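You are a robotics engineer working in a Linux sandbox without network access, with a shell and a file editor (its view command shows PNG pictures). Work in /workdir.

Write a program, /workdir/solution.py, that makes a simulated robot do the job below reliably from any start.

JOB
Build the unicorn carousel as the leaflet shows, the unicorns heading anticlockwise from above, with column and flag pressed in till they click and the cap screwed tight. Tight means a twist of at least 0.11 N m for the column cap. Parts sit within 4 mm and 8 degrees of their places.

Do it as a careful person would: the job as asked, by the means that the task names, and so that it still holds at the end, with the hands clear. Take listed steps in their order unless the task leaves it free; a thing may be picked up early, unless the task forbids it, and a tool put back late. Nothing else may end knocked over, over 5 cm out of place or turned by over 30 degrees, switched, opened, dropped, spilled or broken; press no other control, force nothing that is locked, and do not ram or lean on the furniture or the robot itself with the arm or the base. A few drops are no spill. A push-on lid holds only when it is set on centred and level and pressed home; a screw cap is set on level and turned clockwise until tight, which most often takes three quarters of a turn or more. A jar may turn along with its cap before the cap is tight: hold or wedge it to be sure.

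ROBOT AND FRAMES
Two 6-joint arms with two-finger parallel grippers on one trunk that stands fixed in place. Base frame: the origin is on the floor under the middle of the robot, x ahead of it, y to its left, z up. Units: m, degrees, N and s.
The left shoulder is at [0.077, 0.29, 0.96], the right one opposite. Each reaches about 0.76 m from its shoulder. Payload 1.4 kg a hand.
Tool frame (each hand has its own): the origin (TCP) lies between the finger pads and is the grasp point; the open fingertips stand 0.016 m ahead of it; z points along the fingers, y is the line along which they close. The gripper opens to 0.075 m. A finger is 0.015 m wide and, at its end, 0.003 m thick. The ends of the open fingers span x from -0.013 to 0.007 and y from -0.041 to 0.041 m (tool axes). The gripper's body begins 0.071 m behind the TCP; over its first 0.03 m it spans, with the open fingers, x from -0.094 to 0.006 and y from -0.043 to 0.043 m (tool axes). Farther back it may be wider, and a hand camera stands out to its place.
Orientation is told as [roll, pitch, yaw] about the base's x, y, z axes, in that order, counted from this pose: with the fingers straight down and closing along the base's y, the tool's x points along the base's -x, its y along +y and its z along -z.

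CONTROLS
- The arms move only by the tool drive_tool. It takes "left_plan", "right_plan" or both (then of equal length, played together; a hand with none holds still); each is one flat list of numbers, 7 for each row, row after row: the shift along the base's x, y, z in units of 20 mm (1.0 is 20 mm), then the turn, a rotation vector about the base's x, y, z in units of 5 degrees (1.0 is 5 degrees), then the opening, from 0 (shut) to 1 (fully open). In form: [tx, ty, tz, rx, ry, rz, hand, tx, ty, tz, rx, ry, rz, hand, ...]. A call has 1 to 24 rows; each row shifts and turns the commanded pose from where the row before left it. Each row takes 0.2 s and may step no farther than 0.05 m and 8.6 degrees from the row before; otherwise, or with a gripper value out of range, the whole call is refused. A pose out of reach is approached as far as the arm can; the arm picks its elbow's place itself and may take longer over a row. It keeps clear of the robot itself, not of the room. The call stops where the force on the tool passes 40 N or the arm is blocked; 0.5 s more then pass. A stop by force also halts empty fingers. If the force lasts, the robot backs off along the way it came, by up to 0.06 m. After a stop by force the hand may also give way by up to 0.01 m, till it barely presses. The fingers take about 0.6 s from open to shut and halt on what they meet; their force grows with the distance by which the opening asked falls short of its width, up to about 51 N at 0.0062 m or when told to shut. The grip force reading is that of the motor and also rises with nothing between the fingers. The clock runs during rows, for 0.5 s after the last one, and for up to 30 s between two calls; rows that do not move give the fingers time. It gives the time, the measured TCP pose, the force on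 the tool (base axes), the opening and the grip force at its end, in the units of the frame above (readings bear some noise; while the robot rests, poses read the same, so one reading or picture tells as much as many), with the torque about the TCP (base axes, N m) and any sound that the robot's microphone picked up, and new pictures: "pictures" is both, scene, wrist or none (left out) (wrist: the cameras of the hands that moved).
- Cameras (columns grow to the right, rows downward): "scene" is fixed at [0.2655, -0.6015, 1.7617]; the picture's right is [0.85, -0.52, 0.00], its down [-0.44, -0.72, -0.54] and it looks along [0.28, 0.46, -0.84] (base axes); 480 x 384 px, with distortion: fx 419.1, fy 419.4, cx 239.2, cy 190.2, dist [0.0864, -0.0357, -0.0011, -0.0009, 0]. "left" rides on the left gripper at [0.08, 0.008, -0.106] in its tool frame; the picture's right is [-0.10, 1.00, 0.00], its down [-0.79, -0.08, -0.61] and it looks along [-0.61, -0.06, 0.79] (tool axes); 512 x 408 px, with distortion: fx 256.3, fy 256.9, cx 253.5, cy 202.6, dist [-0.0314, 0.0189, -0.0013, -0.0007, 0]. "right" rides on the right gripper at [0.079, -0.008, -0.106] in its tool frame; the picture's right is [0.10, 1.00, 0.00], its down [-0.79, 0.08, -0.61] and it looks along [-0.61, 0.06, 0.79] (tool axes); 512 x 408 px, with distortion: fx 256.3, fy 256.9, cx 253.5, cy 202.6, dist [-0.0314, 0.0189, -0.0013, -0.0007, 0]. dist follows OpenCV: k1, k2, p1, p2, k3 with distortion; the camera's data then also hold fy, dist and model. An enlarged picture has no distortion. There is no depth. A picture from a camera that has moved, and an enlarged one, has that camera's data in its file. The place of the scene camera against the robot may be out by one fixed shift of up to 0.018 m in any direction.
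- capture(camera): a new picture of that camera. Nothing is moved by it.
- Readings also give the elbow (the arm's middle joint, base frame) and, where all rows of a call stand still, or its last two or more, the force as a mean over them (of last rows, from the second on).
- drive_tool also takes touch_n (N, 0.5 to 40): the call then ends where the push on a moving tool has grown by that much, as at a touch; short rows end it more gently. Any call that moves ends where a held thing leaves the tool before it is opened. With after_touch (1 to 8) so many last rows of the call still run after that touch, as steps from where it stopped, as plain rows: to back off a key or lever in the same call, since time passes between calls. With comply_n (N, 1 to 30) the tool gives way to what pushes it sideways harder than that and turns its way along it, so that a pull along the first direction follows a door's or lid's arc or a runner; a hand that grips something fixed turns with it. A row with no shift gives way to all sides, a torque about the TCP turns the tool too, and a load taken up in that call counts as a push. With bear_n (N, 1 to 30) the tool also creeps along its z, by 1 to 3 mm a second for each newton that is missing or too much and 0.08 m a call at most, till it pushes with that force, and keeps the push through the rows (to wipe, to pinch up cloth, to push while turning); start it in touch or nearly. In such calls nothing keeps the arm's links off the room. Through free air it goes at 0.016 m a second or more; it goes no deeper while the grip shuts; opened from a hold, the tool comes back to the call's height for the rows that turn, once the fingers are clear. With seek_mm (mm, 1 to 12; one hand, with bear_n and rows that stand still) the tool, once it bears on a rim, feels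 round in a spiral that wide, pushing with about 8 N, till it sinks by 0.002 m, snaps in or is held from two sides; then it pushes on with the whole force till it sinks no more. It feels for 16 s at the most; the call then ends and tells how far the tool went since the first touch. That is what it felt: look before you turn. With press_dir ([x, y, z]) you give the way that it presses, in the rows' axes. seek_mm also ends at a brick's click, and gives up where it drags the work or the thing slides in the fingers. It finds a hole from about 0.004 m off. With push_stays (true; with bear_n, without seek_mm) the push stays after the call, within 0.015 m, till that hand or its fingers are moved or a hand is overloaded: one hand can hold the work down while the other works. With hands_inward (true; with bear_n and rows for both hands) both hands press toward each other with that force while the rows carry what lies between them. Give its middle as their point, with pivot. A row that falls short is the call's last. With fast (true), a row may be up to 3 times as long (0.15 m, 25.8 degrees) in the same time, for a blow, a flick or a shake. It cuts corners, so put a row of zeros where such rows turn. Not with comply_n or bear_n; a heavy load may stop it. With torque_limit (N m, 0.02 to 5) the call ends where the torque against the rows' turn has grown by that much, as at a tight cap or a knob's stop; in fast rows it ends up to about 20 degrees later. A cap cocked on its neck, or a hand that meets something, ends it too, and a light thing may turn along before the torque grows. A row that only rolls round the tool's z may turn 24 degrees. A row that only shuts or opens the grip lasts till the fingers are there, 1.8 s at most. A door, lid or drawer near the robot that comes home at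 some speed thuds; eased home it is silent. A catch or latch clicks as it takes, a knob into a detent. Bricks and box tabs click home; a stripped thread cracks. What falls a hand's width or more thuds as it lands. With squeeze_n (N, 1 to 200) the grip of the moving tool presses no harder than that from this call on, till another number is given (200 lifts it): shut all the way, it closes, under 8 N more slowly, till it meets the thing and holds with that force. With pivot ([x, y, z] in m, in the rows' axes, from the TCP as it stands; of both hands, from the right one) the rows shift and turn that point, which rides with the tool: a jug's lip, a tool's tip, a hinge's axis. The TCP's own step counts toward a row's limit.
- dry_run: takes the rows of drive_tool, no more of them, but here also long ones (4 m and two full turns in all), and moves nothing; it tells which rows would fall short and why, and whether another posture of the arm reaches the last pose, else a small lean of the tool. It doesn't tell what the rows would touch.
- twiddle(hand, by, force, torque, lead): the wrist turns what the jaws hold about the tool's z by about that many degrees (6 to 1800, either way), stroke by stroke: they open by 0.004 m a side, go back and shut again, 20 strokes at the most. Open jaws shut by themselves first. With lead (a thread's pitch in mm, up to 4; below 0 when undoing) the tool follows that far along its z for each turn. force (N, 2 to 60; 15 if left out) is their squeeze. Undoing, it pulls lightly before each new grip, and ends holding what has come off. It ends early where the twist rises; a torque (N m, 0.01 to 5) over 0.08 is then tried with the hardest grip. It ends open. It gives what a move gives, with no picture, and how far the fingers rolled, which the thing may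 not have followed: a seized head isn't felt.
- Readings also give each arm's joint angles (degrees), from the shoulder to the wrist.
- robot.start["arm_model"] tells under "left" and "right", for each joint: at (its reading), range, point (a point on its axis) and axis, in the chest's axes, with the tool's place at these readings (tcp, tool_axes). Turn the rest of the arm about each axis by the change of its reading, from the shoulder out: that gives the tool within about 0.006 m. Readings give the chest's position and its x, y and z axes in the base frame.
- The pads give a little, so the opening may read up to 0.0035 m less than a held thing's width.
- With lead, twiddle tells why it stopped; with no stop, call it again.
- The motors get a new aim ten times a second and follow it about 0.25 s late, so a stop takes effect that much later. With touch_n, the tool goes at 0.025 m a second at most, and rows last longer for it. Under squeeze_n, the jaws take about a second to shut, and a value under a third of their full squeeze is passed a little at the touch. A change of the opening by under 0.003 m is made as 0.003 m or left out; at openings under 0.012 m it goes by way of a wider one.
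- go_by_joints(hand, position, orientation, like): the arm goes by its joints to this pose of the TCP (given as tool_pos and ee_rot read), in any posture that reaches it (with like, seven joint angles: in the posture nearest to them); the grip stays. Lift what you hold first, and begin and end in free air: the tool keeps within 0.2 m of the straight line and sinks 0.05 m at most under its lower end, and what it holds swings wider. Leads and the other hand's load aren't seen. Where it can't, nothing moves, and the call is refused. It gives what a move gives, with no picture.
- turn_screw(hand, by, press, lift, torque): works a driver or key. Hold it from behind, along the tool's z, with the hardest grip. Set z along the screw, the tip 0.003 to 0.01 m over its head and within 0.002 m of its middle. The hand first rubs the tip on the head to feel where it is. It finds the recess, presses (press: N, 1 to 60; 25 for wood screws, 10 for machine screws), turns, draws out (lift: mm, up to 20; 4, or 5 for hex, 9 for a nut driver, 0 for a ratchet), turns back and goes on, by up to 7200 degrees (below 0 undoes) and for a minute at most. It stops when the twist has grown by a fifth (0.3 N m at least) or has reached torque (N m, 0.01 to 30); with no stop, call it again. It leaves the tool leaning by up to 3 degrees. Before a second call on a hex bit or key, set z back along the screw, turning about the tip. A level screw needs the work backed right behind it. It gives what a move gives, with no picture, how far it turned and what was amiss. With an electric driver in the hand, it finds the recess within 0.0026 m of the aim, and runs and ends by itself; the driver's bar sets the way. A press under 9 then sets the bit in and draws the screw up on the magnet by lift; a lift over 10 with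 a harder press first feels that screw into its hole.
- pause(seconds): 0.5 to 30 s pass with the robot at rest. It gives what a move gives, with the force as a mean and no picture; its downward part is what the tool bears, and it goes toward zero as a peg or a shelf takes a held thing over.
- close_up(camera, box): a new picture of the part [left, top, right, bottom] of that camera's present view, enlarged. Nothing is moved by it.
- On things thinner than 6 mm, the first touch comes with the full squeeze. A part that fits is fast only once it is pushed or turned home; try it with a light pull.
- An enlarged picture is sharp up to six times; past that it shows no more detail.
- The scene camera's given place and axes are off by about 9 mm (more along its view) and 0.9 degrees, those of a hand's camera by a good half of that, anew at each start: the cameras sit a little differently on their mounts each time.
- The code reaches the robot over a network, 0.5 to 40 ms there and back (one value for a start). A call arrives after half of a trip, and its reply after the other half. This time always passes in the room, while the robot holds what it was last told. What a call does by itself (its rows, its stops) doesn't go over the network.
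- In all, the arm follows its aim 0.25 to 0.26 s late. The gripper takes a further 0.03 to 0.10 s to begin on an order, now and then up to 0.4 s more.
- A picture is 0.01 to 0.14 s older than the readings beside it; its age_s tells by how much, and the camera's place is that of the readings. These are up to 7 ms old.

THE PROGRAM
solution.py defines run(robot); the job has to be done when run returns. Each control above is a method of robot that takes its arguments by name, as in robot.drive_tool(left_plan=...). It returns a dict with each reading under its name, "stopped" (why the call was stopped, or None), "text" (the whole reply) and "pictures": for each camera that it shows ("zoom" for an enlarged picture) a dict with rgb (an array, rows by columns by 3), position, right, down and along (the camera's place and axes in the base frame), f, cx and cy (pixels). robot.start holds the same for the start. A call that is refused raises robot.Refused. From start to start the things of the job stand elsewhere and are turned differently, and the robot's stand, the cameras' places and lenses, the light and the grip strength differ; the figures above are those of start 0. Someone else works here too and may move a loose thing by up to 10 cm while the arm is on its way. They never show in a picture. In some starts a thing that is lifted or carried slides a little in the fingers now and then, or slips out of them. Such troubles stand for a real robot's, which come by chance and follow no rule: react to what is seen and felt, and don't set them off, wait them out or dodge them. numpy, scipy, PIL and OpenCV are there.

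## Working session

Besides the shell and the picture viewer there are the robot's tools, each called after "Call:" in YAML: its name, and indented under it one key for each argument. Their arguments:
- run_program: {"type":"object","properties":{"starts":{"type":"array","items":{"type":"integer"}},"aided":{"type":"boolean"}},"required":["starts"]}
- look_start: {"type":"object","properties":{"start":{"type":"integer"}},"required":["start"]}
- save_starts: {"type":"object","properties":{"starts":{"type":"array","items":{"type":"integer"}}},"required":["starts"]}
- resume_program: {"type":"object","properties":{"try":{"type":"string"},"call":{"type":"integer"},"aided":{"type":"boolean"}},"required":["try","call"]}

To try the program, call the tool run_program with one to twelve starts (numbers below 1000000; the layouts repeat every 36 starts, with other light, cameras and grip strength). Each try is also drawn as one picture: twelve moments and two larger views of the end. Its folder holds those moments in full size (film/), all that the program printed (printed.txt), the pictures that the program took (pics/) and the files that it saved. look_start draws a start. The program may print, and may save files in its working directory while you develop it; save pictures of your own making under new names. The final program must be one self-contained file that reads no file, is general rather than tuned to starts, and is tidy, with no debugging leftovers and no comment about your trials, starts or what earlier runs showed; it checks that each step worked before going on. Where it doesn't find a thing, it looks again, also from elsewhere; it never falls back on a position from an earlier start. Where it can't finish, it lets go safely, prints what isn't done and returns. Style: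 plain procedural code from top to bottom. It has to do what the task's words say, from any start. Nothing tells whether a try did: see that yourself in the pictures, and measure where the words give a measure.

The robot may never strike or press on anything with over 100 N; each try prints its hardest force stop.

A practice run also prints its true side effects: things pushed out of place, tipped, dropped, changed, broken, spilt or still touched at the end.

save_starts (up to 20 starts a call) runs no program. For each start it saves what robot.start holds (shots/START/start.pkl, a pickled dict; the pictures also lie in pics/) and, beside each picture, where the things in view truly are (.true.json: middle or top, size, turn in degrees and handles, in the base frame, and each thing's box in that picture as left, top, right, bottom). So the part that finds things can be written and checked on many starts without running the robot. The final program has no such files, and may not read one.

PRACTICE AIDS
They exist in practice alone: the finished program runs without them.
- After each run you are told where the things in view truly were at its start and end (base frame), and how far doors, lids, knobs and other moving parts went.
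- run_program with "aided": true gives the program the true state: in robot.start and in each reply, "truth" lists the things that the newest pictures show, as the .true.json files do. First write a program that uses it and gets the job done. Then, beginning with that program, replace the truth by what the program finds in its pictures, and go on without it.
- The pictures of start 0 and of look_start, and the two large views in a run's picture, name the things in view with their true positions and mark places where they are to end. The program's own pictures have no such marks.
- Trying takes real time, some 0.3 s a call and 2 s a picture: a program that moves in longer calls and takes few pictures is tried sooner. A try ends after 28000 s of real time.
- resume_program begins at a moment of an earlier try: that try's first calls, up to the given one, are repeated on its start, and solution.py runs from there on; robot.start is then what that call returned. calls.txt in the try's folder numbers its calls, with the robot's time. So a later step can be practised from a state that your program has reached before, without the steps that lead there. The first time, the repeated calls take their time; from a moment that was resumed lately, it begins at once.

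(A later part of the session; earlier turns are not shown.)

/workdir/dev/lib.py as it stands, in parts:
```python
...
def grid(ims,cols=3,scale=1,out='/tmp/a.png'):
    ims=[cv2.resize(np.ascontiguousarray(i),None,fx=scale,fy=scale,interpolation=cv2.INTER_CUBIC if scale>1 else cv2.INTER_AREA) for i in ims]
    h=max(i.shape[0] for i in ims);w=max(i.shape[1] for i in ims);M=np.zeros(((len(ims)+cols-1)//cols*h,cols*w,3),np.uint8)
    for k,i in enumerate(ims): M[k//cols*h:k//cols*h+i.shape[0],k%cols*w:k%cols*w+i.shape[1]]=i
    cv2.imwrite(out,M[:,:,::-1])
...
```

```bash
cd /workdir; ./lg 063_start6 'axle|settled|spin found' 150 1130 1300 | head -120
```

```text
[1134|2098]   settled [-0.2 -0.5  0.4][ 1.36  0.37 -1.59]
[1136|2098]   axle 0.81 0.84 [227 403] base [0.2 0.  1.2][ 0.09 -0.02 -0.  ] cam [-0.7 -1.2 -1.7][ 0.27 -0.11 -0.14]
[1136|2098]   spin found 3 [324. 315. 287. 125.]
[1136|2098] look white unicorn [0.53 0.41] [118 125] [-0.2 -0.3 -0.3][-0.09 -0.06 -0.31]
[1136|2098]   poles 0.71[ 2.2 -2.8] 0.80[-1.  -0.1] 0.79[ 0.2 -0.2] 0.64[1.  2.2]
[1136|2098] in hand 0.45 -> 0.48 [ 1.5  2.6 -1.9][ 6.43 -2.57 -0.04]
[1136|2098] aim 2 [ 0.7 -0.6  0.5][ 1.42  0.35 -1.31]
[1137|2102] plunge -1.5 [ 0.    0.63  0.   -0.01  0.5  -0.24] [-3.5   1.5   1.3   0.06 -0.06 -0.01]
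[1139|2102]   axle 0.76 0.84 [221 403] base [-0.2  0.4  1.4][-0.06 -0.32 -0.  ] cam [ 0.1 -0.9 -2.1][ 0.32 -0.04 -0.14]
[1139|2102]   spin found 3 [330. 324. 292. 132.]
[1139|2102] look white unicorn [0.52 0.45] [118 123] [ 0.   0.3 -0.1][ 0.52 -0.29 -0.11]
[1139|2102]   poles 0.79[ 0.8 -3.6] 0.77[-2.4  0.2] 0.83[-0.5 -0.2] 0.67[1.  3.2]
[1139|2102] in hand 0.46 -> 0.52 [1.4 1.8 0.3][ 1.53 -0.94  0.01]
[1139|2102] engage [-0.27 -1.16 -0.45]
[1140|2106] plunge -1.9 [ 0.05  0.38 -0.04 -0.    0.56 -0.04] [-4.5   1.1   1.9   0.05 -0.03 -0.02]
[1142|2106]   axle 0.40 0.78 [219 411] base [0.3 0.6 1.6][-0.12 -0.55 -0.  ] cam [ 1.5 -0.  -0.5][ 0.05  0.2  -0.01]
[1142|2106]   axle 0.56 0.78 [190 408] base [0.6 0.9 2.1][-0.15 -0.68 -0.  ] cam [ 1.   0.4 -1. ][-0.1   0.01  0.1 ]
[1142|2106]   spin found 3 [352. 349. 334. 128.]
[1142|2106] look white unicorn [0.55 0.47] [118 120] [ 0.   0.5 -0.1][ 0.3   0.18 -0.17]
[1142|2106]   poles 0.74[ 1.2 -4.2] 0.78[-4.2  0.8] 0.80[-2.4 -0.4] 0.64[-0.2  3.4]
[1142|2106] in hand 0.49 -> 0.52 [1.3 1.4 0. ][ 1.64 -1.35  0.08]
[1142|2106] engage [-0.53 -1.21 -0.98]
[1143|2110] lower 0.0 7.5 [ 1.5 -5.5  7.3][-1.73 -0.17 -0.34] [ 5.2  -1.9   3.6   0.01  0.17  0.03]
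[1145|2110]   axle 0.76 0.85 [213 397] base [-0.6 -0.6  1. ][ 0.1  -0.25  0.  ] cam [-0.5 -0.9 -2. ][ 0.43 -0.   -0.22]
[1145|2110]   spin found -2 [298. 297. 281. 128.]
[1145|2110] look white unicorn [0.56 0.5 ] [114 121] [ 0.4 -0.2  0.4][-0.69  0.35  0.92]
[1145|2110]   poles 0.77[-0.1 -4. ] 0.82[-3.9  2.7] 0.80[ 0.1 -0.4] 0.65[0.9 2.9]
[1145|2110] engage [-0.72 -1.2  -0.11]
[1148|2113]   axle 0.83 0.85 [193 383] base [ 0.5 -0.5  1.3][ 0.1 -0.  -0. ] cam [-0.1 -1.  -1.6][ 0.33 -0.05 -0.19]
[1148|2113]   spin found 2 [323. 317. 290. 115.]
[1148|2113] look white unicorn [0.62 0.48] [112 120] [-0.   0.1  0.3][ 0.1  -0.09 -0.16]
[1148|2113]   poles 0.69[-0.  -3.6] 0.87[-2.4  3.4] 0.78[ 0.4 -0. ] 0.65[1.4 2.9]
[1148|2113] aim 0 [ 0.7 -1.3 -1.6][ 3.14  2.7  -0.53]
[1151|2121]   settled [0.4 0.  0.1][ 0.96  0.14 -0.34]
[1153|2121]   axle 0.78 0.75 [205 400] base [-1.1 -0.3  2. ][ 0.14 -0.33  0.01] cam [-1.  -0.4 -0.2][ 0.07  0.02 -0.17]
[1153|2121]   spin found -2 [308. 306. 271. 153.]
[1153|2121] look white unicorn [0.57 0.55] [113 122] [ 0.4  1.  -0. ][0.6  0.04 0.06]
[1153|2121]   poles 0.78[ 0.2 -3.7] 0.76[-2.4  3.3] 0.80[-0.6 -0.4] 0.66[1.9 3.4]
[1153|2121] aim 1 [-5.6 -5.6 -0.3][ 0.41 -1.35  3.8 ]
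[1156|2128]   settled [-0.5 -0.2 -0.5][ 0.05 -0.35  0.26]
[1158|2128]   axle 0.77 0.81 [202 353] base [-0.4  0.4  1.1][ 0.12 -0.05 -0.  ] cam [-1.3 -0.9  0.1][ 0.27  0.14 -0.15]
[1158|2128]   spin found 9 [222. 220. 172.  47.]
[1158|2128] look white unicorn [0.53 0.38] [111 121] [0.5 1.  0. ][ 0.59 -0.16  0.39]
[1158|2128]   poles 0.80[ 0.5 -3.6] 0.78[0.5 3.8] 0.77[-0.8  1.6] 0.82[1.4 3.4]
[1158|2128] in hand 0.43 -> 0.49 [0.2 0.6 0.1][ 0.44 -0.91 -1.13]
[1158|2128] aim 2 [-5.5 -7.1 -0.6][-0.98  0.97  8.42]
[1160|2135]   settled [-0.4 -0.5 -0. ][-0.35 -0.44 -0.53]
[1162|2135]   axle 0.69 0.86 [199 332] base [ 0.  -0.1  1.5][ 0.26 -0.12 -0.  ] cam [-0.8 -0.8 -0.3][ 0.23  0.13 -0.14]
[1162|2135]   spin found 7 [255. 252. 226.  77.]
[1162|2135] look white unicorn [0.64 0.59] [113 119] [-0.   0.  -0.1][-0.19 -0.11 -0.04]
[1162|2135]   poles 0.78[ 0.4 -3.4] 0.78[1.9 3.8] 0.79[-1.4  1. ] 0.81[1.2 3.3]
[1162|2135] aim 3 [-4.4 -7.8 -0.2][ 0.5  -0.87  4.98]
[1168|2149]   settled [-0.7 -0.1  0.4][ 0.65 -0.43  0.76]
[1170|2149]   axle 0.75 0.87 [192 337] base [0.8 0.2 1.8][0.09 0.03 0.  ] cam [-1.3 -0.8  0.6][ 0.17  0.02 -0.12]
[1170|2149]   spin found 6 [224. 223. 214.  79.]
[1170|2149] look white unicorn [0.55 0.51] [114 119] [ 0.   0.3 -0.1][ 0.38 -0.12 -0.  ]
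[1170|2149]   poles 0.77[-2.7 -2.9] 0.72[1.5 0.3] 0.73[-2.   3.3] 0.68[2.6 1.7]
[1170|2149] aim 4 [3.  2.6 2. ][-0.49  0.31  7.  ]
[1175|2160]   settled [-0.3 -0.4 -0.6][-1.05 -0.12  3.83]
[1177|2160]   axle 0.79 0.87 [201 347] base [-0.5  0.   1.2][ 0.09 -0.01 -0.  ] cam [-1.6 -0.9  0.4][ 0.28  0.09 -0.14]
[1177|2160] look white unicorn [0.56 0.58] [114 118] [-0.  -0.   0.1][ 0.2  -0.01  0.09]
[1177|2160]   poles 0.74[-2.9 -3.5] 0.74[-0.1 -0.4] 0.76[-1.1  2.3] 0.72[2.4 1.6]
[1178|2164] plunge -0.8 [ 0.    0.7   0.02 -0.16  0.33  0.  ] [-2.7   1.2   1.5   0.08  0.03  0.07]
[1180|2164]   axle 0.70 0.89 [205 349] base [0.2 0.1 1.3][ 0.09 -0.02  0.  ] cam [-1.3 -0.7  0.4][ 0.25  0.08 -0.14]
[1180|2164] look white unicorn [0.59 0.51] [113 117] [ 0.   0.3 -0.1][0.18 0.12 0.07]
[1180|2164]   poles 0.76[-3.  -3.5] 0.72[ 0.1 -0.5] 0.76[-0.9  1.9] 0.81[2.3 2. ]
[1180|2164] engage [ 0.38 -2.7  -0.54]
[1183|2167]   axle 0.72 0.88 [199 341] base [ 0.1 -0.1  1.5][ 0.09  0.01 -0.  ] cam [-1.3 -0.8  0.5][ 0.21  0.09 -0.13]
[1183|2167] look white unicorn [0.57 0.61] [110 118] [0.1 0.2 0.1][ 0.22 -0.06  0.16]
[1183|2167]   poles 0.71[-2.9 -3.4] 0.75[ 0.3 -0.8] 0.76[-0.9  1.9] 0.69[2.2 2.2]
[1183|2167] aim 0 [ 2.8  0.8 -3. ][-1.58 -0.76  3.86]
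[1184|2170]   settled [ 0.5 -0.1  0.6][-0.86  0.02  1.77]
[1186|2170]   axle 0.80 0.85 [207 346] base [-0.5 -0.1  1.3][ 0.07 -0.   -0.  ] cam [-1.7 -0.8  0.5][ 0.19  0.1  -0.12]
[1186|2170] look white unicorn [0.57 0.58] [116 115] [-0.  -0.1 -0. ][-0.09 -0.13 -0.22]
[1186|2170]   poles 0.76[-3.  -2.9] 0.73[-0.1 -0.6] 0.75[-0.9  1.9] 0.74[2.1 2.1]
[1186|2170] aim 1 [ 1.3 -0.6  0.3][-0.79  0.34  2.07]
[1190|2180]   settled [-0.5 -0.1 -0.7][-0.21 -0.58  0.13]
[1192|2180]   axle 0.82 0.87 [203 349] base [ 0.7 -0.   1.2][ 0.09  0.03 -0.  ] cam [-0.9 -0.8  0.5][ 0.24  0.1  -0.14]
[1192|2180] look white unicorn [0.56 0.52] [113 121] [ 0.1  0.1 -0.1][ 0.24 -0.03  0.16]
[1192|2180]   poles 0.75[-3.  -2.6] 0.69[-0.2 -0.4] 0.76[-1.3  2.4] 0.75[2.1 2.1]
[1192|2180] aim 2 [ 0.1 -0.3 -0.7][-0.38 -0.68 -0.07]
[1193|2183] plunge -0.9 [ 0.    0.62  0.   -0.06  0.02 -0.3 ] [-2.6   1.2   1.7   0.05 -0.01 -0.04]
[1195|2183]   axle 0.77 0.87 [212 349] base [-0.2  0.1  1.2][ 0.09 -0.1  -0.  ] cam [-1.1 -0.8  0.1][ 0.25  0.09 -0.13]
[1195|2183] look white unicorn [0.59 0.64] [117 118] [-0.1  0.4  0. ][ 0.2  -0.05 -0.26]
[1195|2183]   poles 0.77[-3.  -2.5] 0.68[-0.7 -0.4] 0.76[-0.9  1.6] 0.76[2.2 2.2]
[1195|2183] engage [-0.72 -0.25 -0.08]
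[1196|2187] plunge -1.1 [ 0.03  0.19  0.02 -0.22  0.01  0.  ] [-4.    1.7   1.4   0.07  0.01  0.01]
[1198|2187]   axle 0.69 0.87 [211 346] base [0.  0.5 1.7][ 0.1  -0.38 -0.  ] cam [-0.3 -0.5  0.5][ 0.26  0.2  -0.08]
[1198|2187]   spin found 2 [282. 279. 271. 133.]
[1198|2187] look white unicorn [0.55 0.53] [116 118] [ 0.  -0.1 -0. ][ 0.09 -0.1   0.01]
[1198|2187]   poles 0.75[-3.  -2.5] 0.71[-2.5 -0.4] 0.77[-1.6  1.2] 0.74[2.  2.6]
[1198|2187] engage [-0.58 -0.63 -0.7 ]
[1201|2189]   axle 0.79 0.89 [198 341] base [ 0.7 -0.4  1.4][0.13 0.   0.  ] cam [-1.1 -0.8 -0.1][ 0.33 -0.01 -0.17]
[1201|2189]   spin found -4 [271. 266. 251. 161.]
[1201|2189] look white unicorn [0.58 0.56] [116 118] [-0.3  0.3  0. ][-0.09  0.21 -0.34]
[1201|2189]   poles 0.74[-2.9 -2.2] 0.81[-0.1  0.4] 0.75[-1.3  2.3] 0.80[2.6 0.2]
[1201|2189] MISHAP the white unicorn does not go on
[1213|2222]   axle 0.81 0.82 [304 342] base [-0.5  0.5  1.6][-0.01 -0.02  0.  ] cam [1.  0.5 0.2][-0.06  0.15  0.12]
[1213|2222]   poles 0.82[-3.4  0.3] 0.83[ 0.  -0.3] 0.75[-0.1  0.3] 0.81[2.6 0. ]
[1218|2237] recognise white unicorn share 0.72 colours 0.63 [450.  380.5 778.4] lean 0.6 moved 3.7
[1218|2237] gap -0.3
[1218|2237] choose white unicorn 0.6 0.0
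[1218|2237] plan white unicorn left 0.6
[1222|2246] gap -1.5
[1222|2246] take white unicorn left share 0.73 colours 0.39 [-1.9  3.6  0.7][ 1.46  0.94 -0.2 ]
[1227|2257]   width 7.0 22.9 [ 0.1 -4.2  0.4][ 0.77  0.57 -0.13]
[1230|2268] watch seen 0.92 1.00 across 0.90 [-222.8  -97.3  136. ]
[1230|2268] left [-35.21   7.5  115.74  23.13  37.87  41.75]
[1232|2268]   axle 0.81 0.86 [139 315] base [-0.5 -1.   0.8][ 0.13 -0.02  0.  ] cam [-1.6 -1.4 -1.1][ 0.28  0.07 -0.2 ]
[1232|2268]   spin found -3 [241. 238. 226.  56.]
[1232|2268] look white unicorn [0.62 0.5 ] [ 81 125] [-2.9 -3.1 -0.1][-2.66  3.87 -0.73]
[1232|2268]   poles 0.76[-3.2  0.3] 0.78[-0.3 -0.2] 0.73[-0.6  1.7] 0.77[ 2.9 -0.2]
[1232|2268] aim 0 [ -1.9  -0.1 -23.2][ 2.06 -4.09  0.39]
[1234|2274]   settled [ 0.4  0.1 -0.3][0.08 0.36 1.32]
[1236|2274]   axle 0.88 0.88 [187 322] base [0.9 0.6 0.9][0.07 0.02 0.  ] cam [ 0.2 -0.6 -1.1][ 0.33  0.08 -0.14]
[1236|2274]   spin found -2 [239. 230. 225. 137.]
[1236|2274] look white unicorn [0.57 0.47] [ 83 117] [ 0.3 -0.2  0.2][-0.49  0.   -0.24]
[1236|2274]   poles 0.76[-3.1 -0.3] 0.88[-0.3 -0.2] 0.76[-1.7  3.2] 0.72[ 3.  -0.1]
[1236|2274] in hand 0.49 -> 0.53 [ 0.8  0.8 -0.1][ 0.63 -0.64  0.43]
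[1236|2274] aim 1 [ 0.6  0.5 -0.8][0.62 0.18 1.51]
```

```bash
cd /workdir; for r in 063_start5 063_start1; do echo $r; grep -n "saved s07\|saved s08" runs/$r/log.txt; done; ./lg 063_start5 'axle|settled|spin found|poles|look' 130 690 900 | head -90
```

```text
063_start5
640:[758|1452] saved s07
824:[919|1785] saved s08
063_start1
1054:[1138|1873] saved s07
1265:[1328|2254] saved s08
[690|1321]   axle 0.82 0.87 [146 426] base [-0.5  0.5  0.4][-0.1   0.01 -0.  ] cam [ 0.1  1.6 -1.6][-0.25  0.1   0.16]
[690|1321] look long straw [0.93 0.88] [42 24] [-0.   0.7  0.8][ 1.81 -2.62  0.01]
[690|1321]   poles 0.83[-0.   0.3] 0.86[0.2 0.1] 0.81[0. 0.] 0.84[-1.9 -3. ]
[690|1321] aim 0 [  0.6   1.3 -15.2][-1.84  2.5   0.03]
[694|1331]   settled [ 0.  -0.1 -0.2][-0.3  -0.17  1.15]
[696|1331]   axle 0.77 0.86 [193 434] base [ 0.8 -0.5  0.7][-0.09  0.04  0.  ] cam [ 0.3  1.6 -1.7][-0.37  0.03  0.21]
[696|1331] look long straw [0.81 0.96] [42 23] [ 0.1  0.1 -0.1][-0.13  0.13  0.  ]
[696|1331]   poles 0.84[-0.   0.4] 0.91[0.4 0.2] 0.79[-0.  0.] 0.88[-1.8 -3.1]
[696|1331] aim 1 [ 0.5 -0.4  1.4][-0.53 -0.42  0.  ]
[697|1334] plunge -2.7 [ 0.    0.44  0.   -0.    0.    0.  ] [-0.9  -0.4   1.5  -0.03  0.03  0.  ]
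[699|1334]   axle 0.75 0.86 [208 443] base [0.4 0.  0.6][-0.11  0.02  0.  ] cam [ 0.5  1.7 -2. ][-0.41 -0.03  0.27]
[699|1334] look long straw [0.81 0.96] [43 23] [-0.1 -0.2  0.1][-0.44  0.18 -0.  ]
[699|1334]   poles 0.87[-0.1  0.4] 0.92[ 0.4 -0.1] 0.84[-0.  0.] 0.86[-1.8 -3.1]
[699|1334] engage [ 0.27  0.46 -2.58]
[700|1338] plunge -5.2 [ 0.    0.31  0.    0.01 -0.    0.  ] [-1.5  -0.6   1.5  -0.03 -0.01 -0.02]
[702|1338]   axle 0.75 0.88 [211 447] base [ 0.  -0.1  0.8][-0.08 -0.    0.  ] cam [ 0.6  1.4 -1.7][-0.35 -0.04  0.2 ]
[702|1338] look long straw [0.84 1.  ] [43 23] [-0. -0. -0.][ 0.2   0.23 -0.01]
[702|1338]   poles 0.88[-0.1  0.2] 0.91[ 0.2 -0.4] 0.83[-0. -0.] 0.86[-1.9 -3.1]
[702|1338] engage [ 0.06  0.33 -5.3 ]
[703|1342] lower 0.0 -1.4 [-0.6 -1.5 -1.4][-0.23  0.11 -0.34] [ 0.6  -1.    2.1   0.03  0.12  0.04]
[705|1342]   axle 0.78 0.87 [271 467] base [-0.2  0.3  0. ][-0.09 -0.02 -0.  ] cam [ 0.2  1.8 -2.7][-0.37 -0.03  0.19]
[705|1342] look long straw [0.79 1.  ] [34 20] [-0.5 -0.3  0.3][ 0.92  0.69 -0.01]
[705|1342]   poles 0.91[-0.   0.1] 0.91[ 0.7 -0. ] 0.90[ 0.2 -0. ] 0.91[-2.2 -3.1]
[705|1342] thread [-1.29  0.26 -0.23]
[708|1346]   axle 0.81 0.86 [259 463] base [0.1 0.3 0.1][-0.08 -0.    0.  ] cam [ 0.2  1.7 -2.3][-0.33  0.01  0.22]
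[708|1346] look long straw [0.78 1.  ] [36 20] [0.3 0.1 0.7][-0.   -0.62 -0.01]
[708|1346]   poles 0.92[-0.1  0.1] 0.90[0.4 0. ] 0.88[ 0.1 -0.1] 0.90[-2.3 -3.1]
[708|1346] thread [-1.02 -0.06  1.5 ]
[712|1350]   axle 0.78 0.86 [266 474] base [-0.7  0.5 -0.1][-0.09 -0.03  0.  ] cam [-0.3  2.2 -2.3][-0.34  0.1   0.25]
[712|1350] look long straw [0.85 0.84] [55 57] [-0.6  0.1 -0.4][ 0.04  0.32 -1.85]
[712|1350]   poles 0.84[-0.1  0.1] 0.86[0.1 0.3] 0.85[ 0.2 -0.1] 0.90[-2.3 -3. ]
[712|1350] ON share 0.78 colours 0.93 of 0.84 [-0.6  0.1 -0.4][ 0.04  0.32 -1.85]
[712|1350] saved w10
[712|1350] choose short straw 3.4 119.0
[712|1350] PUT short straw real 673
[723|1394] stroke left 119.77 25.7 [ 0.7 -1.1 -0.6][-0.65  0.35 -0.38]
[725|1398] plan short straw right 0.9
[729|1408] gap -3.0
[729|1408] take short straw right share 0.78 colours 0.94 [-2.5 -2.2  0. ][ 0.4   0.06 -0.  ]
[732|1415]   width 10.5 22.3 [-0.3  0.   0.7][-0.1  -0.03 -0.22]
[735|1425] watch seen 0.92 0.88 across 1.00 [-54.3 245.6  45.4]
[735|1425] right [47.01 28.96 85.78 30.63 26.   33.01]
[737|1425]   axle 0.88 0.84 [206 390] base [ 0.  -0.6 -0.5][-0.2   0.07 -0.  ] cam [ 0.3 -0.8 -2.3][-0.14  0.38  0.06]
[737|1425] look short straw [0.69 0.92] [35 25] [ 2.5  0.5 -3.4][ 1.6   0.54 -0.01]
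[737|1425]   poles 0.73[-2.4 -1.8] 0.81[-0.   0.2] 0.78[0.1 0.1] 0.89[-3.2 -2.8]
[737|1425] aim 0 [12.8 -2.2 -3.7][-1.21 -1.21 -0.  ]
[740|1433]   settled [ 0.3 -0.1 -0.4][-0.53  0.99  3.6 ]
[742|1433]   axle 0.85 0.81 [173 361] base [ 0.5  1.3 -0.1][-0.22  0.12 -0.  ] cam [ 0.8  0.2 -1.7][-0.09  0.54  0.19]
[742|1433] look short straw [0.63 0.7 ] [35 23] [0.9 0.1 0. ][-0.08  0.08  0.  ]
[742|1433]   poles 0.70[-2.4 -1.8] 0.84[-0.  0.] 0.80[0.2 0.4] 0.90[-3.1 -2.9]
[742|1433] aim 1 [ 0.1  1.1 -0.2][-0.29  0.96  0.01]
[743|1436]   settled [0.4 0.6 0. ][-0.93  0.88  0.77]
[745|1436]   axle 0.82 0.83 [177 358] base [ 0.3 -0.3 -0.3][-0.14  0.11 -0.  ] cam [ 0.9 -0.  -1.9][-0.11  0.58  0.19]
[745|1436] look short straw [0.6  0.76] [35 25] [ 0.2 -0.  -0.1][ 0.14 -0.16 -0.  ]
[745|1436]   poles 0.71[-2.2 -1.8] 0.86[-0. -0.] 0.78[0.2 0.3] 0.87[-3.1 -3. ]
[745|1436] aim 2 [ 0.5  0.3 -0. ][-1.07  1.09  0.02]
[746|1439] plunge -2.6 [ 0.02  0.62 -0.07  0.05  0.    0.01] [-1.2  -1.4   1.7  -0.07  0.   -0.01]
[748|1439]   axle 0.82 0.84 [193 364] base [-0.4  0.1  0. ][-0.2   0.03 -0.  ] cam [ 0.5  0.1 -1.6][-0.1   0.5   0.12]
[748|1439] look short straw [0.58 0.7 ] [33 23] [-0.3 -0.1  0.2][0.22 0.2  0.01]
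[748|1439]   poles 0.70[-2.2 -1.8] 0.77[0.  0.2] 0.80[0.1 0.4] 0.88[-3.1 -2.6]
[748|1439] engage [-0.5   0.42 -2.96]
[749|1444] lower 0.0 -1.8 [-1.2 -1.3 -1.6][-0.1   0.22 -0.07] [ 0.8   0.7   2.6  -0.03  0.08  0.08]
[751|1444]   axle 0.80 0.87 [251 382] base [ 0.2  0.1 -0.1][-0.12  0.1  -0.  ] cam [ 0.2  0.3 -2.2][-0.1   0.3   0.08]
[751|1444] look short straw [0.8  0.76] [25 17] [-0.1  0.1  0.1][-0.02  0.08  0.01]
[751|1444]   poles 0.72[-2.2 -1.4] 0.83[0.1 0.6] 0.83[-0.1  0.5] 0.87[-0.2  1.1]
[751|1444] thread [-1.75  0.19 -1.22]
[754|1447]   axle 0.85 0.87 [250 409] base [ 0.3  0.2 -0.1][-0.19  0.07  0.  ] cam [ 0.4  0.5 -1.8][-0.04  0.34  0.09]
[754|1447] look short straw [0.73 0.75] [26 16] [-0.4 -0.   0.1][ 0.9  -0.33 -0.  ]
[754|1447]   poles 0.75[-2.2 -1.5] 0.85[0.8 2.9] 0.82[-0.1  0.6] 0.86[0.1 0.4]
[754|1447] thread [-0.92  0.68 -1.05]
[758|1452]   axle 0.85 0.89 [249 433] base [-0.  -0.3 -0.2][-0.17  0.01  0.  ] cam [ 0.3  0.1 -1.3][0.05 0.28 0.04]
[758|1452]   spin found -3 [398. 390. 374. 160.]
[758|1452] look short straw [0.85 0.88] [39 33] [-0.5 -0.2 -0.4][ 0.73  0.08 -0.15]
[758|1452]   poles 0.70[-1.9 -1.7] 0.86[-0.1 -0.2] 0.79[0.1 0.3] 0.89[0.  0.1]
[758|1452] ON share 0.76 colours 0.89 of 0.84 [-0.5 -0.2 -0.4][ 0.73  0.08 -0.15]
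[758|1452] saved w11
[758|1452] saved s07
[758|1452] choose white unicorn 1.1 0.0
[758|1452] PUT white unicorn real 747
[758|1452] plan white unicorn left 1.1
[762|1466] gap -1.6
[762|1466] take white unicorn left share 0.74 colours 0.64 [-0.8  1.8  1.1][-0.47 -0.54  0.42]
[766|1476]   width 11.5 20.8 [ 0.2 -0.9 -0.7][-0.14 -0.31 -0.6 ]
[769|1487] watch seen 0.92 1.00 across 0.87 [-306.5  -45.3  191.4]
[769|1487] left [-29.12  31.76  78.59  32.36  14.24  15.84]
[771|1487]   axle 0.75 0.78 [188 379] base [-0.5 -0.7  2.2][ 0.07 -0.03 -0.  ] cam [-0.2 -0.9 -0.3][ 0.32 -0.12 -0.15]
[771|1487] look white unicorn [0.73 0.83] [78 65] [-0.2  0.6  0. ][ 1.33  1.32 -0.85]
[771|1487]   poles 0.62[-2.  -1.9] 0.84[0.1 0. ] 0.85[ 0.1 -0.1] 0.87[-0.  0.]
[771|1487] aim 0 [ -0.4   1.1 -30.5][-0.65 -1.5   0.79]
[773|1493]   settled [0.3 0.3 1.3][-0.09 -0.34  0.86]
```

```bash
cd /workdir; sed -i 's/grep -v "/grep -Ev "/' lg; for r in 063_start5 063_start1; do echo $r; awk '/saved s07/{f=1} /saved s08/{f=0} f' runs/$r/log.txt | grep -E "PUT|width|engage|MISHAP|plunge|^\S+ (left|right) \[" | cut -c1-110; done
```

```text
063_start5
[758|1452] PUT white unicorn real 747
[766|1476]   width 11.5 20.8 [ 0.2 -0.9 -0.7][-0.14 -0.31 -0.6 ]
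[769|1487] left [-29.12  31.76  78.59  32.36  14.24  15.84]
[776|1497] plunge -2.7 [ 0.    0.41  0.   -0.04  0.26  0.51] [-3.2   0.5   1.4   0.01  0.    0.06]
[778|1497] engage [ 0.69  0.91 -1.49]
[779|1500] plunge -4.0 [ 0.    0.29  0.   -0.    0.02  0.  ] [-3.2   1.    1.6   0.01 -0.02  0.07]
[781|1500] engage [ 0.87  1.09 -3.82]
[788|1510] PUT purple unicorn real 793
[796|1532]   width 11.5 14.0 [-3.1 -3.7 -4. ][-0.86 -0.3   0.18]
[799|1541] right [ 40.59  17.28 108.27   1.52  -0.41   0.18]
[811|1558] plunge -6.7 [ 0.    1.08 -0.09  0.09 -0.   -0.03] [-2.2  -2.1   0.9   0.09 -0.02  0.01]
[813|1558] engage [ 0.56 -0.34 -6.18]
[828|1580] PUT white unicorn real 852
[848|1642]   width 11.5 20.3 [0.2 1.1 0.6][0.8  0.24 0.42]
[851|1653] left [-45.11  34.21  72.14  61.15 -36.31 -70.56]
[859|1665] plunge -2.5 [ 0.    0.42  0.09 -0.02  0.    0.  ] [-3.5   2.3  -0.1  -0.02 -0.05  0.04]
[861|1665] engage [ 0.31 -0.74 -2.38]
[862|1668] plunge -4.6 [ 0.    0.3  -0.01 -0.   -0.    0.  ] [-2.7   2.6   0.3   0.01 -0.01  0.04]
[864|1668] engage [ 0.34 -0.64 -4.06]
[871|1679] PUT purple unicorn real 929
[888|1733]   width 11.8 14.0 [-0.1  0.3  1.2][ 0.1  -0.66 -0.2 ]
[892|1747] left [-41.71  31.23  76.08  53.25 -30.7  -56.14]
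[900|1759] plunge -3.6 [ 0.    0.77  0.08 -0.01  0.    0.  ] [-2.    2.    1.5  -0.01 -0.03  0.  ]
[902|1759] engage [ 0.41 -0.2  -3.74]
063_start1
[1138|1873] PUT purple unicorn real 1034
[1144|1892]   width 11.8 13.8 [-0.5 -0.8 -0.9][-0.15  0.11 -0.1 ]
[1148|1906] left [-36.57  40.32  69.05  32.48 -42.22 -42.5 ]
[1159|1921] plunge -0.3 [ 0.01  0.32  0.07 -0.12  0.01 -0.38] [-3.2   2.8   0.6   0.02 -0.02  0.03]
[1161|1921] engage [ 0.29  0.13 -0.6 ]
[1162|1924] plunge -0.9 [ 0.    0.03  0.03 -0.09  0.   -0.03] [-1.1   1.7   1.2   0.04  0.    0.02]
[1164|1924] engage [ 0.07  0.27 -0.95]
[1167|1928] engage [-2.61  1.43 -0.75]
[1175|1940] plunge -0.1 [ 0.    0.07  0.08 -0.03  0.25  0.22] [-3.    1.6   1.1   0.03 -0.02  0.03]
[1177|1940] engage [0.69 0.38 0.22]
[1178|1944] plunge -2.0 [ 0.    0.25  0.   -0.02  0.    0.  ] [-1.   -0.6   1.1   0.06  0.    0.06]
[1180|1944] engage [ 0.89  0.2  -1.46]
[1183|1947] engage [-0.06 -0.09 -8.55]
[1190|1956] PUT white unicorn real 1111
[1211|2019]   width 11.8 14.5 [ 2.9 -0.5  1. ][-0.01 -0.34  0.07]
[1214|2028] left [-33.94  37.26  76.09  23.97 -33.69 -30.41]
[1227|2048] plunge -4.5 [ 0.    0.85  0.   -0.06  0.1   0.  ] [-3.1   2.3   0.7  -0.03 -0.03  0.05]
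[1229|2048] engage [ 1.31  0.76 -4.56]
[1239|2060] PUT white unicorn real 1189
[1261|2128]   width 11.8 14.3 [ 0.8  1.4 -0.7][-0.14  0.21  0.13]
[1264|2138] left [-23.24  38.31  76.62  12.96   7.83   5.82]
[1271|2148] plunge -2.6 [ 0.    0.32 -0.   -0.   -0.    0.04] [-3.6   1.    1.9  -0.02  0.02  0.03]
[1273|2148] engage [-0.01  0.96 -1.53]
[1274|2151] plunge -7.3 [ 0.    0.57  0.   -0.02 -0.    0.  ] [-3.5   1.5   0.5  -0.05 -0.01  0.02]
[1276|2151] engage [ 0.64  1.27 -7.23]
[1287|2166] PUT purple unicorn real 1277
[1306|2221]   width 11.8 12.0 [-0.6 -0.5 -0.9][ 0.2   0.38 -0.36]
[1309|2231] left [-24.78  37.22  78.77  12.3    0.97  -0.03]
[1316|2241] plunge -2.5 [ 0.    0.46  0.   -0.03  0.    0.18] [-5.    2.1   1.3  -0.08 -0.01  0.05]
[1318|2241] engage [ 0.05  0.3  -1.66]
[1319|2244] plunge -3.4 [ 0.    0.2  -0.02 -0.04  0.    0.03] [-3.8   0.9   1.   -0.02  0.04  0.05]
[1321|2244] engage [ 0.08  0.23 -3.64]
```

```bash
cd /workdir; cat dev/fits.py; ls runs/063_start6/ | head -30; ls runs/063_start6/pics | sed -n '1,4p;600,604p'; ./py fits.py 2 1.6 063_start6:1194,1195
```

```text
import sys,glob,cv2,numpy as np,os
from lib import grid
# usage: fits.py cols scale run:n,n,... (n = call number; takes the last fit picture at or before n; n* takes the last two)
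ims=[]
for a in sys.argv[3:]:
    r,ns=a.split(':');d=glob.glob(f'/workdir/runs/{r}*')[0];F=sorted(glob.glob(d+'/fit/*.jpg'));N=[int(os.path.basename(f)[:4]) for f in F]
    for n in ns.split(','):
        k=max(i for i,x in enumerate(N) if x<=int(n.rstrip('*')))
        ims+=[cv2.imread(f)[:,:,::-1] for f in F[k-n.count('*'):k+1]]
grid(ims,int(sys.argv[1]),float(sys.argv[2]))
calls.txt
end.pkl
film
film.png
fit
log.txt
pics
printed.txt
s01.pkl
s02.pkl
s03.pkl
s04.pkl
s05.pkl
s06.pkl
s07.pkl
solution.py
w01.pkl
w02.pkl
w03.pkl
w04.pkl
w05.pkl
w06.pkl
w07.pkl
w08.pkl
w09.pkl
w10.pkl
w11.pkl
000_left.json
000_left.png
000_right.json
000_right.png
1558_zoom.png
1560_zoom.json
1560_zoom.png
1561_zoom.json
1561_zoom.png
```

View /tmp/a.png

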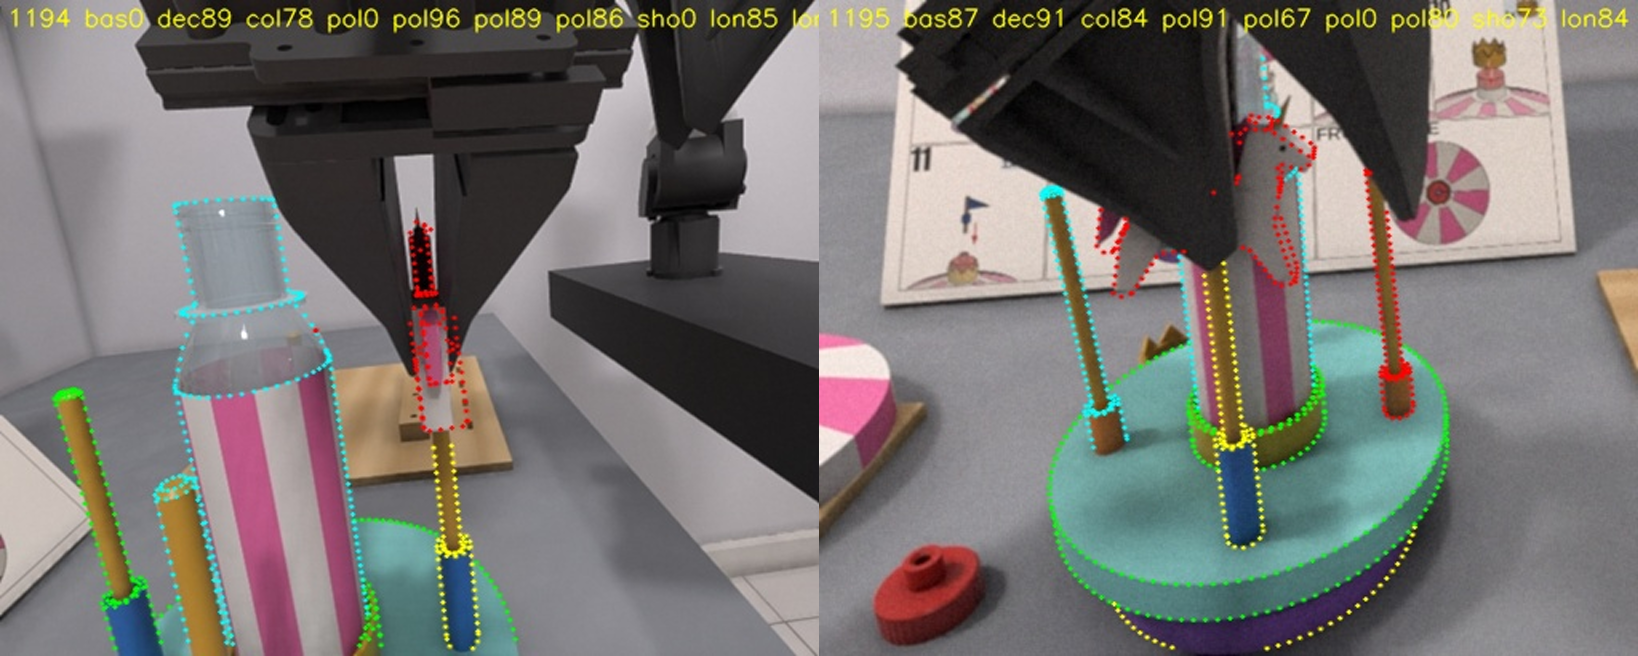

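```bash
cd /workdir; awk '/saved s07/{f=1} f' runs/063_start6/log.txt | grep -E "take|width|MISHAP|^\S+ (left|right) \[" | cut -c1-110; ls runs/063_start6/pics | wc -l; ls runs/063_start6/pics | grep png | tail -3; ls runs/063_start6/pics | grep png | head -8
```

```text
[664|1283] take white unicorn left share 0.65 colours 0.90 [0.4 0.8 1.8][0.63 0.02 0.12]
[667|1290]   width 11.8 14.6 [-0.8 -0.9  0.2][-0.14 -0.01  0.06]
[670|1303] left [-30.31  23.9   92.18  64.07  21.25 -93.02]
[702|1357] MISHAP the carousel is not as it was
[714|1398] left [-30.03  27.4   88.43  67.22  19.54 -86.58]
[790|1505] MISHAP the carousel is not as it was
[809|1558] take white unicorn left share 0.75 colours 0.44 [ 1.1 -0.8 -0.1][ 0.42 -0.87  0.36]
[812|1565]   width 8.6 9.0 [0.6 0.5 1.2][ 0.05 -0.18 -0.13]
[816|1578] left [-36.68  24.75  85.27  68.97  28.66  86.14]
[927|1736] MISHAP the carousel is not as it was
[952|1803] take white unicorn left share 0.74 colours 0.51 [-1.9  0.6  0.6][-0.35  1.41  0.33]
[957|1814]   width 8.3 10.9 [-0.  -1.   0.9][-0.83 -0.43 -0.3 ]
[962|1833] left [-31.95  23.77  90.    65.09  43.53  87.69]
[1093|2015] MISHAP the white unicorn does not go on
[1104|2051] left [-32.93  17.52  98.17  53.52  42.37  76.31]
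[1201|2189] MISHAP the white unicorn does not go on
[1222|2246] take white unicorn left share 0.73 colours 0.39 [-1.9  3.6  0.7][ 1.46  0.94 -0.2 ]
[1227|2257]   width 7.0 22.9 [ 0.1 -4.2  0.4][ 0.77  0.57 -0.13]
[1230|2268] left [-35.21   7.5  115.74  23.13  37.87  41.75]
[1289|2340] MISHAP the white unicorn does not go on
[1311|2405] take white unicorn left share 0.73 colours 0.55 [0.  1.1 0.5][2.11 0.96 0.28]
[1315|2413]   width 8.6 8.6 [-1.8  1.7 -0.3][ 0.63  0.79 -0.4 ]
[1319|2426] left [-36.93   9.39 109.64  31.05  32.37  43.03]
[1367|2485] MISHAP the white unicorn does not go on
[1379|2522] left [-38.22   7.87 109.79  32.79  28.28  42.54]
[1436|2590] MISHAP the white unicorn does not go on
[1454|2636] take white unicorn left share 0.80 colours 0.44 [-2.9 -0.  -0.1][0.04 1.1  0.38]
[1458|2645]   width 8.6 10.6 [ 0.3 -0.4  1.6][-0.65  0.07 -0.22]
[1461|2658] left [-36.89   9.95 110.02  31.93  32.94  43.53]
[1522|2732] MISHAP the white unicorn does not go on
1304
985_zoom.png
989_zoom.png
990_zoom.png
000_left.png
000_right.png
000_scene.png
005_zoom.png
009_zoom.png
011_zoom.png
015_zoom.png
018_zoom.png
```

```bash
cd /workdir; cat > dev/crop.py <<'E'
import sys,glob,cv2,numpy as np
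from lib import grid
# crop.py cols scale run:n:x0,y0,x1,y1 (in the upright fit picture)
ims=[]
for a in sys.argv[3:]:
    r,n,b=a.split(':');d=glob.glob(f'/workdir/runs/{r}*')[0];im=cv2.imread(f'{d}/fit/{int(n):04d}.jpg')[:,:,::-1];x0,y0,x1,y1=map(int,b.split(','))
    ims.append(im[y0:y1,x0:x1])
grid(ims,int(sys.argv[1]),float(sys.argv[2]))
E
./py crop.py 2 4 063_start6:1194:220,120,330,310 063_start6:1195:160,50,330,240
```

```text
(no output)
```

View /tmp/a.png

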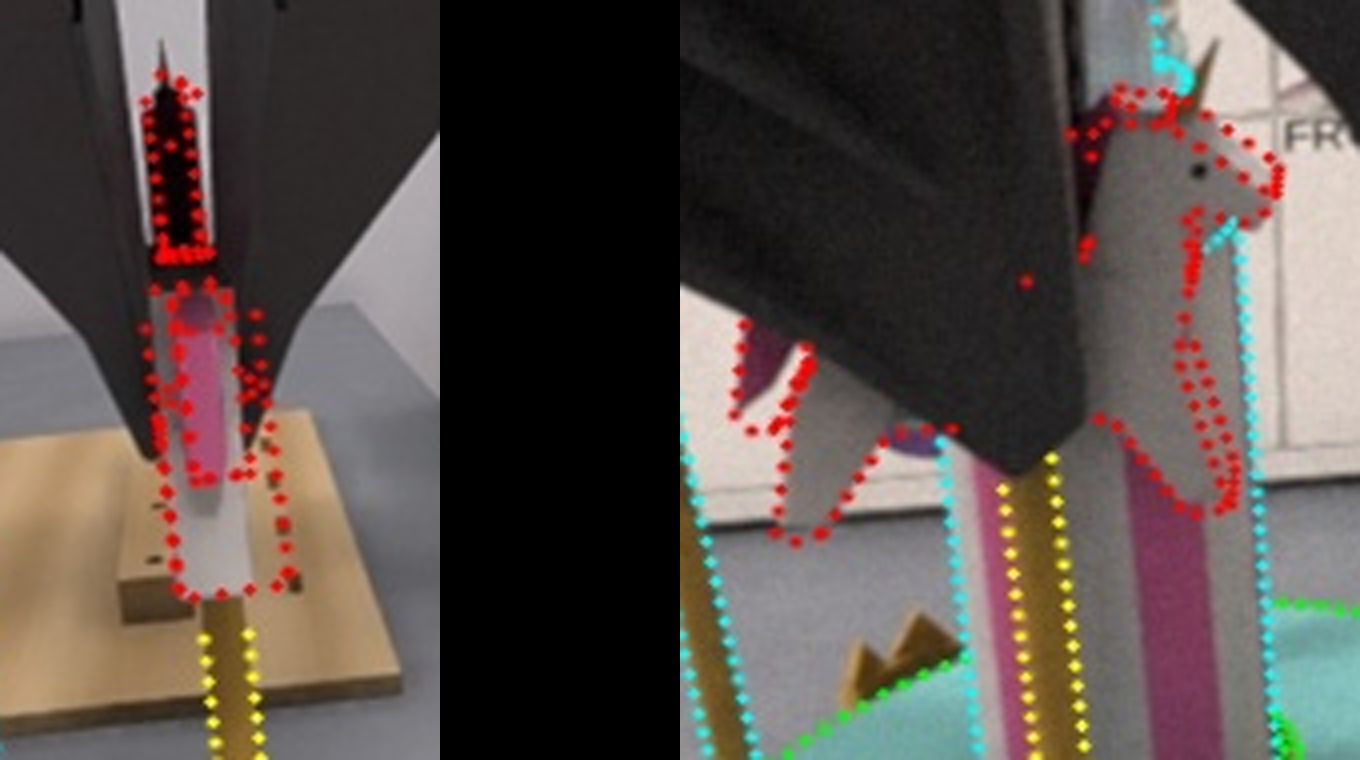

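```bash
cd /workdir; df -h /workdir | tail -1; du -sh runs; ./lg 063_start2 'settled|gap' 150 221 275 | head -50; grep -n "def colour_share" -A22 src/70_search.py; grep -n "def refine" -A22 src/70_search.py
```

```text
/dev/vda        252G  4.0G   78G   5% /
2.5G	runs
[221|482]   axle 0.80 0.81 [242 221] base [-0.7 -0.6 -2. ][ 0.12 -0.04 -0.  ] cam [-0.4  1.1 -1.2][ 0.04 -0.09 -0.17]
[221|482] look disc [0.81 0.9 ] [102  58] [-1.  -0.4  2.1][-0.5   0.14 -5.42]
[221|482] ON share 0.79 colours 0.82 of 0.76 [-1.  -0.4  2.1][-0.5   0.14 -5.42]
[221|482] saved w01
[221|482] saved s03
[221|482] PUT deck real 179
[221|482] plan deck right 0.4
[227|500] take deck right share 0.89 colours 0.79 [ 3.1 -1.4  0.7][-0.12  0.16  0.27]
[232|510]   width 50.2 36.0 [-0.2 -0.9  0.9][-1.22 -0.03  0.39]
[235|520] watch seen 1.00 1.00 across 1.00 [-175.9  234.   164.3]
[235|520] right [ 31.96  31.97 102.89   2.25  -1.48  -0.73]
[237|520]   axle 0.48 0.85 [ 52 184] base [ 1.7 -3.  -0.6][-0.  -0.1  0. ] cam [ 0.9 -0.1  0.1][0.07 0.02 0.14]
[237|520] look deck [0.84 0.94] [362 329] [ 1.4  1.2 -3.6][ 1.46  0.34 -0.54]
[237|520] aim 0 [  1.3  -3.3 -11. ][-1.78 -0.07  0.01]
[245|533]   axle 0.79 0.86 [ 67 165] base [ 2.6 -1.9 -1.4][-0.02 -0.24 -0.  ] cam [ 1.1  0.5 -0.4][0.21 0.04 0.23]
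[245|533] look deck [0.86 0.93] [368 324] [ 0.  -0.  -0.1][-0.03 -0.02 -0.06]
[245|533] aim 1 [1.8 1.1 0.4][-0.07 -0.98  0.01]
[248|535]   axle 0.79 0.86 [ 62 169] base [-0.1 -0.  -1.6][-0.05 -0.24 -0.  ] cam [ 0.9  0.5 -0.8][0.23 0.07 0.21]
[248|535] look deck [0.85 0.93] [363 325] [0.1 0.  0.1][ 0.03 -0.03 -0.02]
[248|535] aim 2 [-0.5 -0.2 -1.1][-0.4  -0.46  0.  ]
[249|537] plunge -1.3 [0.   0.52 0.04 0.02 0.   0.  ] [-3.9  -2.2   1.1  -0.01  0.01 -0.04]
[251|537]   axle 0.79 0.86 [ 63 156] base [ 0.5  0.2 -1.5][ 0.02 -0.27 -0.  ] cam [ 1.3  0.3 -0.9][0.22 0.08 0.25]
[251|537] look deck [0.87 0.94] [363 321] [0. 0. 0.][ 0.   -0.02  0.04]
[251|537] engage [-1.07 -1.12 -1.37]
[252|540] plunge -1.7 [ 0.    0.04  0.   -0.    0.    0.  ] [-4.2  -2.5   1.    0.01  0.03  0.01]
[254|540]   axle 0.77 0.84 [ 63 155] base [-0.2 -0.1 -1.7][ 0.01 -0.26 -0.  ] cam [ 1.2  0.3 -1. ][0.28 0.08 0.24]
[254|540] look deck [0.85 0.93] [363 322] [ 0. -0. -0.][0.   0.   0.01]
[254|540] engage [-0.94 -1.07 -1.53]
[255|542] lower 0.0 4.3 [0.9 0.3 4.3][ 0.29  0.07 -0.12] [-1.   -2.2   4.1  -0.06  0.16  0.04]
[257|542]   axle 0.75 0.88 [ 66 152] base [ 0.3  0.5 -1.8][ 0.01 -0.26 -0.  ] cam [ 1.3  0.6 -0.7][0.29 0.06 0.3 ]
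[257|542] look deck [0.85 0.93] [364 321] [-0.   0.1 -0. ][-0.    0.   -0.05]
[257|542] engage [ 0.58 -0.06 -2.6 ]
[260|544]   axle 0.77 0.89 [ 59 175] base [-0.4 -0.3 -0.3][-0.03 -0.16  0.  ] cam [1.  0.9 0.2][0.15 0.01 0.28]
[260|544] look deck [0.87 0.94] [363 326] [ 0.  -0.  -0.1][-0.06 -0.   -0.01]
[260|544] aim 0 [-1.9 -0.7 -2.9][-0.19 -0.1   0.  ]
[267|555]   axle 0.81 0.90 [ 63 172] base [-0.3  0.1 -0.8][ 0.01 -0.18  0.  ] cam [1.  0.8 0.1][0.19 0.04 0.27]
[267|555] look deck [0.86 0.92] [363 326] [-0.  0.  0.][-0.01 -0.01  0.04]
[267|555] aim 1 [ 0.1  0.6 -2. ][ 0.15 -0.66  0.  ]
[271|559]   axle 0.78 0.86 [ 64 171] base [ 0.1 -0.1 -1.2][-0.02 -0.25  0.  ] cam [ 1.   0.7 -0.6][0.19 0.08 0.25]
[271|559] look deck [0.86 0.93] [363 328] [-0.  -0.1  0. ][ 0.02  0.03 -0.04]
[271|559] aim 2 [ 0.3  0.  -1.6][-0.2  -0.91  0.01]
[272|561] plunge -1.5 [ 0.    0.66  0.   -0.1  -0.    0.  ] [-3.9  -2.1  -0.5   0.01 -0.01  0.01]
[274|561]   axle 0.77 0.86 [ 64 159] base [ 0.3  0.  -1.6][-0.03 -0.26 -0.  ] cam [ 1.3  0.4 -0.7][0.28 0.07 0.26]
[274|561] look deck [0.86 0.93] [363 323] [ 0.1  0.  -0.1][ 0.03 -0.04  0.02]
[274|561] engage [-1.32 -1.09 -1.14]
[275|564] plunge -1.7 [ 0.    0.07  0.   -0.   -0.    0.  ] [-4.1  -1.6   0.3  -0.04  0.03  0.02]
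154:def colour_share(pictures, thing):
155-    """Of a thing's coloured points that nothing else hides, the share that shows its colour."""
156-    others, hits = [one for one in all_but(thing) if one["sure"]], [0]
157-    for picture, (colour, local) in itertools.product(pictures, thing["shape"]["paint"]):
158-        points, eye = carry(thing["pose"], local), picture["pose"][:3, 3]
159-        seen = ~hidden_by_balls(picture["hands"], points, eye) & ~hidden_by_things(others, points, eye)
160-        shown = sample(np.float32(coloured(picture, colour, 0.1)), pixels(picture, points)[None])
161-        hits.extend(shown[0, seen])
162-    return np.mean(hits)
163-
164-
165-def recognise(thing, pictures):
166-    """Find a thing's exact pose in close pictures; tells whether it is there."""
167-    maps, before = evidence(pictures, thing), thing["pose"]
168-    share = refine(thing, pictures, [before]) if thing["sure"] else 0
169-    for _ in range(2):
170-        if share < 0.72:
171-            guesses = [variant for pose in search(thing, pictures, maps)
172-                       for variant in variants(thing, pose)]
173-            share = refine(thing, pictures, guesses + [thing["pose"]])
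174-    colours = support(pictures, maps, thing["shape"], thing["pose"][None]).mean()
175-    say("recognise", thing["kind"], f"share {share:.2f} colours {colours:.2f}", mm(middle_of(thing)), f"lean {lean(thing['pose']) / DEG:.1f} moved {norm(difference(thing['pose'], before)[:3]) / MM:.1f}")  #D
176-    thing["sure"] = share > 0.5 and colours > 0.1
112:def refine(thing, pictures, guesses, doubt=4 * MM, spread=(15, 10)):
113-    """Fit the outline from each guess and keep the best; gives the share of it that fits."""
114-    if thing["shape"].get("level"):
115-        spread = (20, 20, 1), (0.3, 0.3, 10)
116-    cameras, best = [picture["pose"] for picture in pictures], (-1, thing["pose"])
117-    for guess in guesses:
118-        thing["pose"] = guess
119-        fit(pictures, [([thing], doubt)],
120-            [near(thing, *spread)] + [near(picture, 0.8, 0.15) for picture in pictures])
121-        best = max(best, (share_of([thing]), thing["pose"]), key=lambda pair: pair[0])
122-        for picture, camera in zip(pictures, cameras):
123-            picture["pose"] = camera
124-    thing["pose"] = best[1]
125-    return best[0]
126-
127-
128-def ground_under(points):
129-    """The height of the table, the board or the carousel's top below each point."""
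130-    heights = np.full(np.shape(points)[:-1], TABLE)
131-    for board in things_of("pole board", "unicorn board"):
132-        heights[(abs(carry(inv(board["pose"]), points)[..., :2]) < [0.139, 0.134]).all(-1)] += BOARD * MM
133-    for thing in things_of("base") + [deck for deck in things_of("deck") if deck["placed"]]:
134-        solid = thing["shape"]["solids"][0]
```

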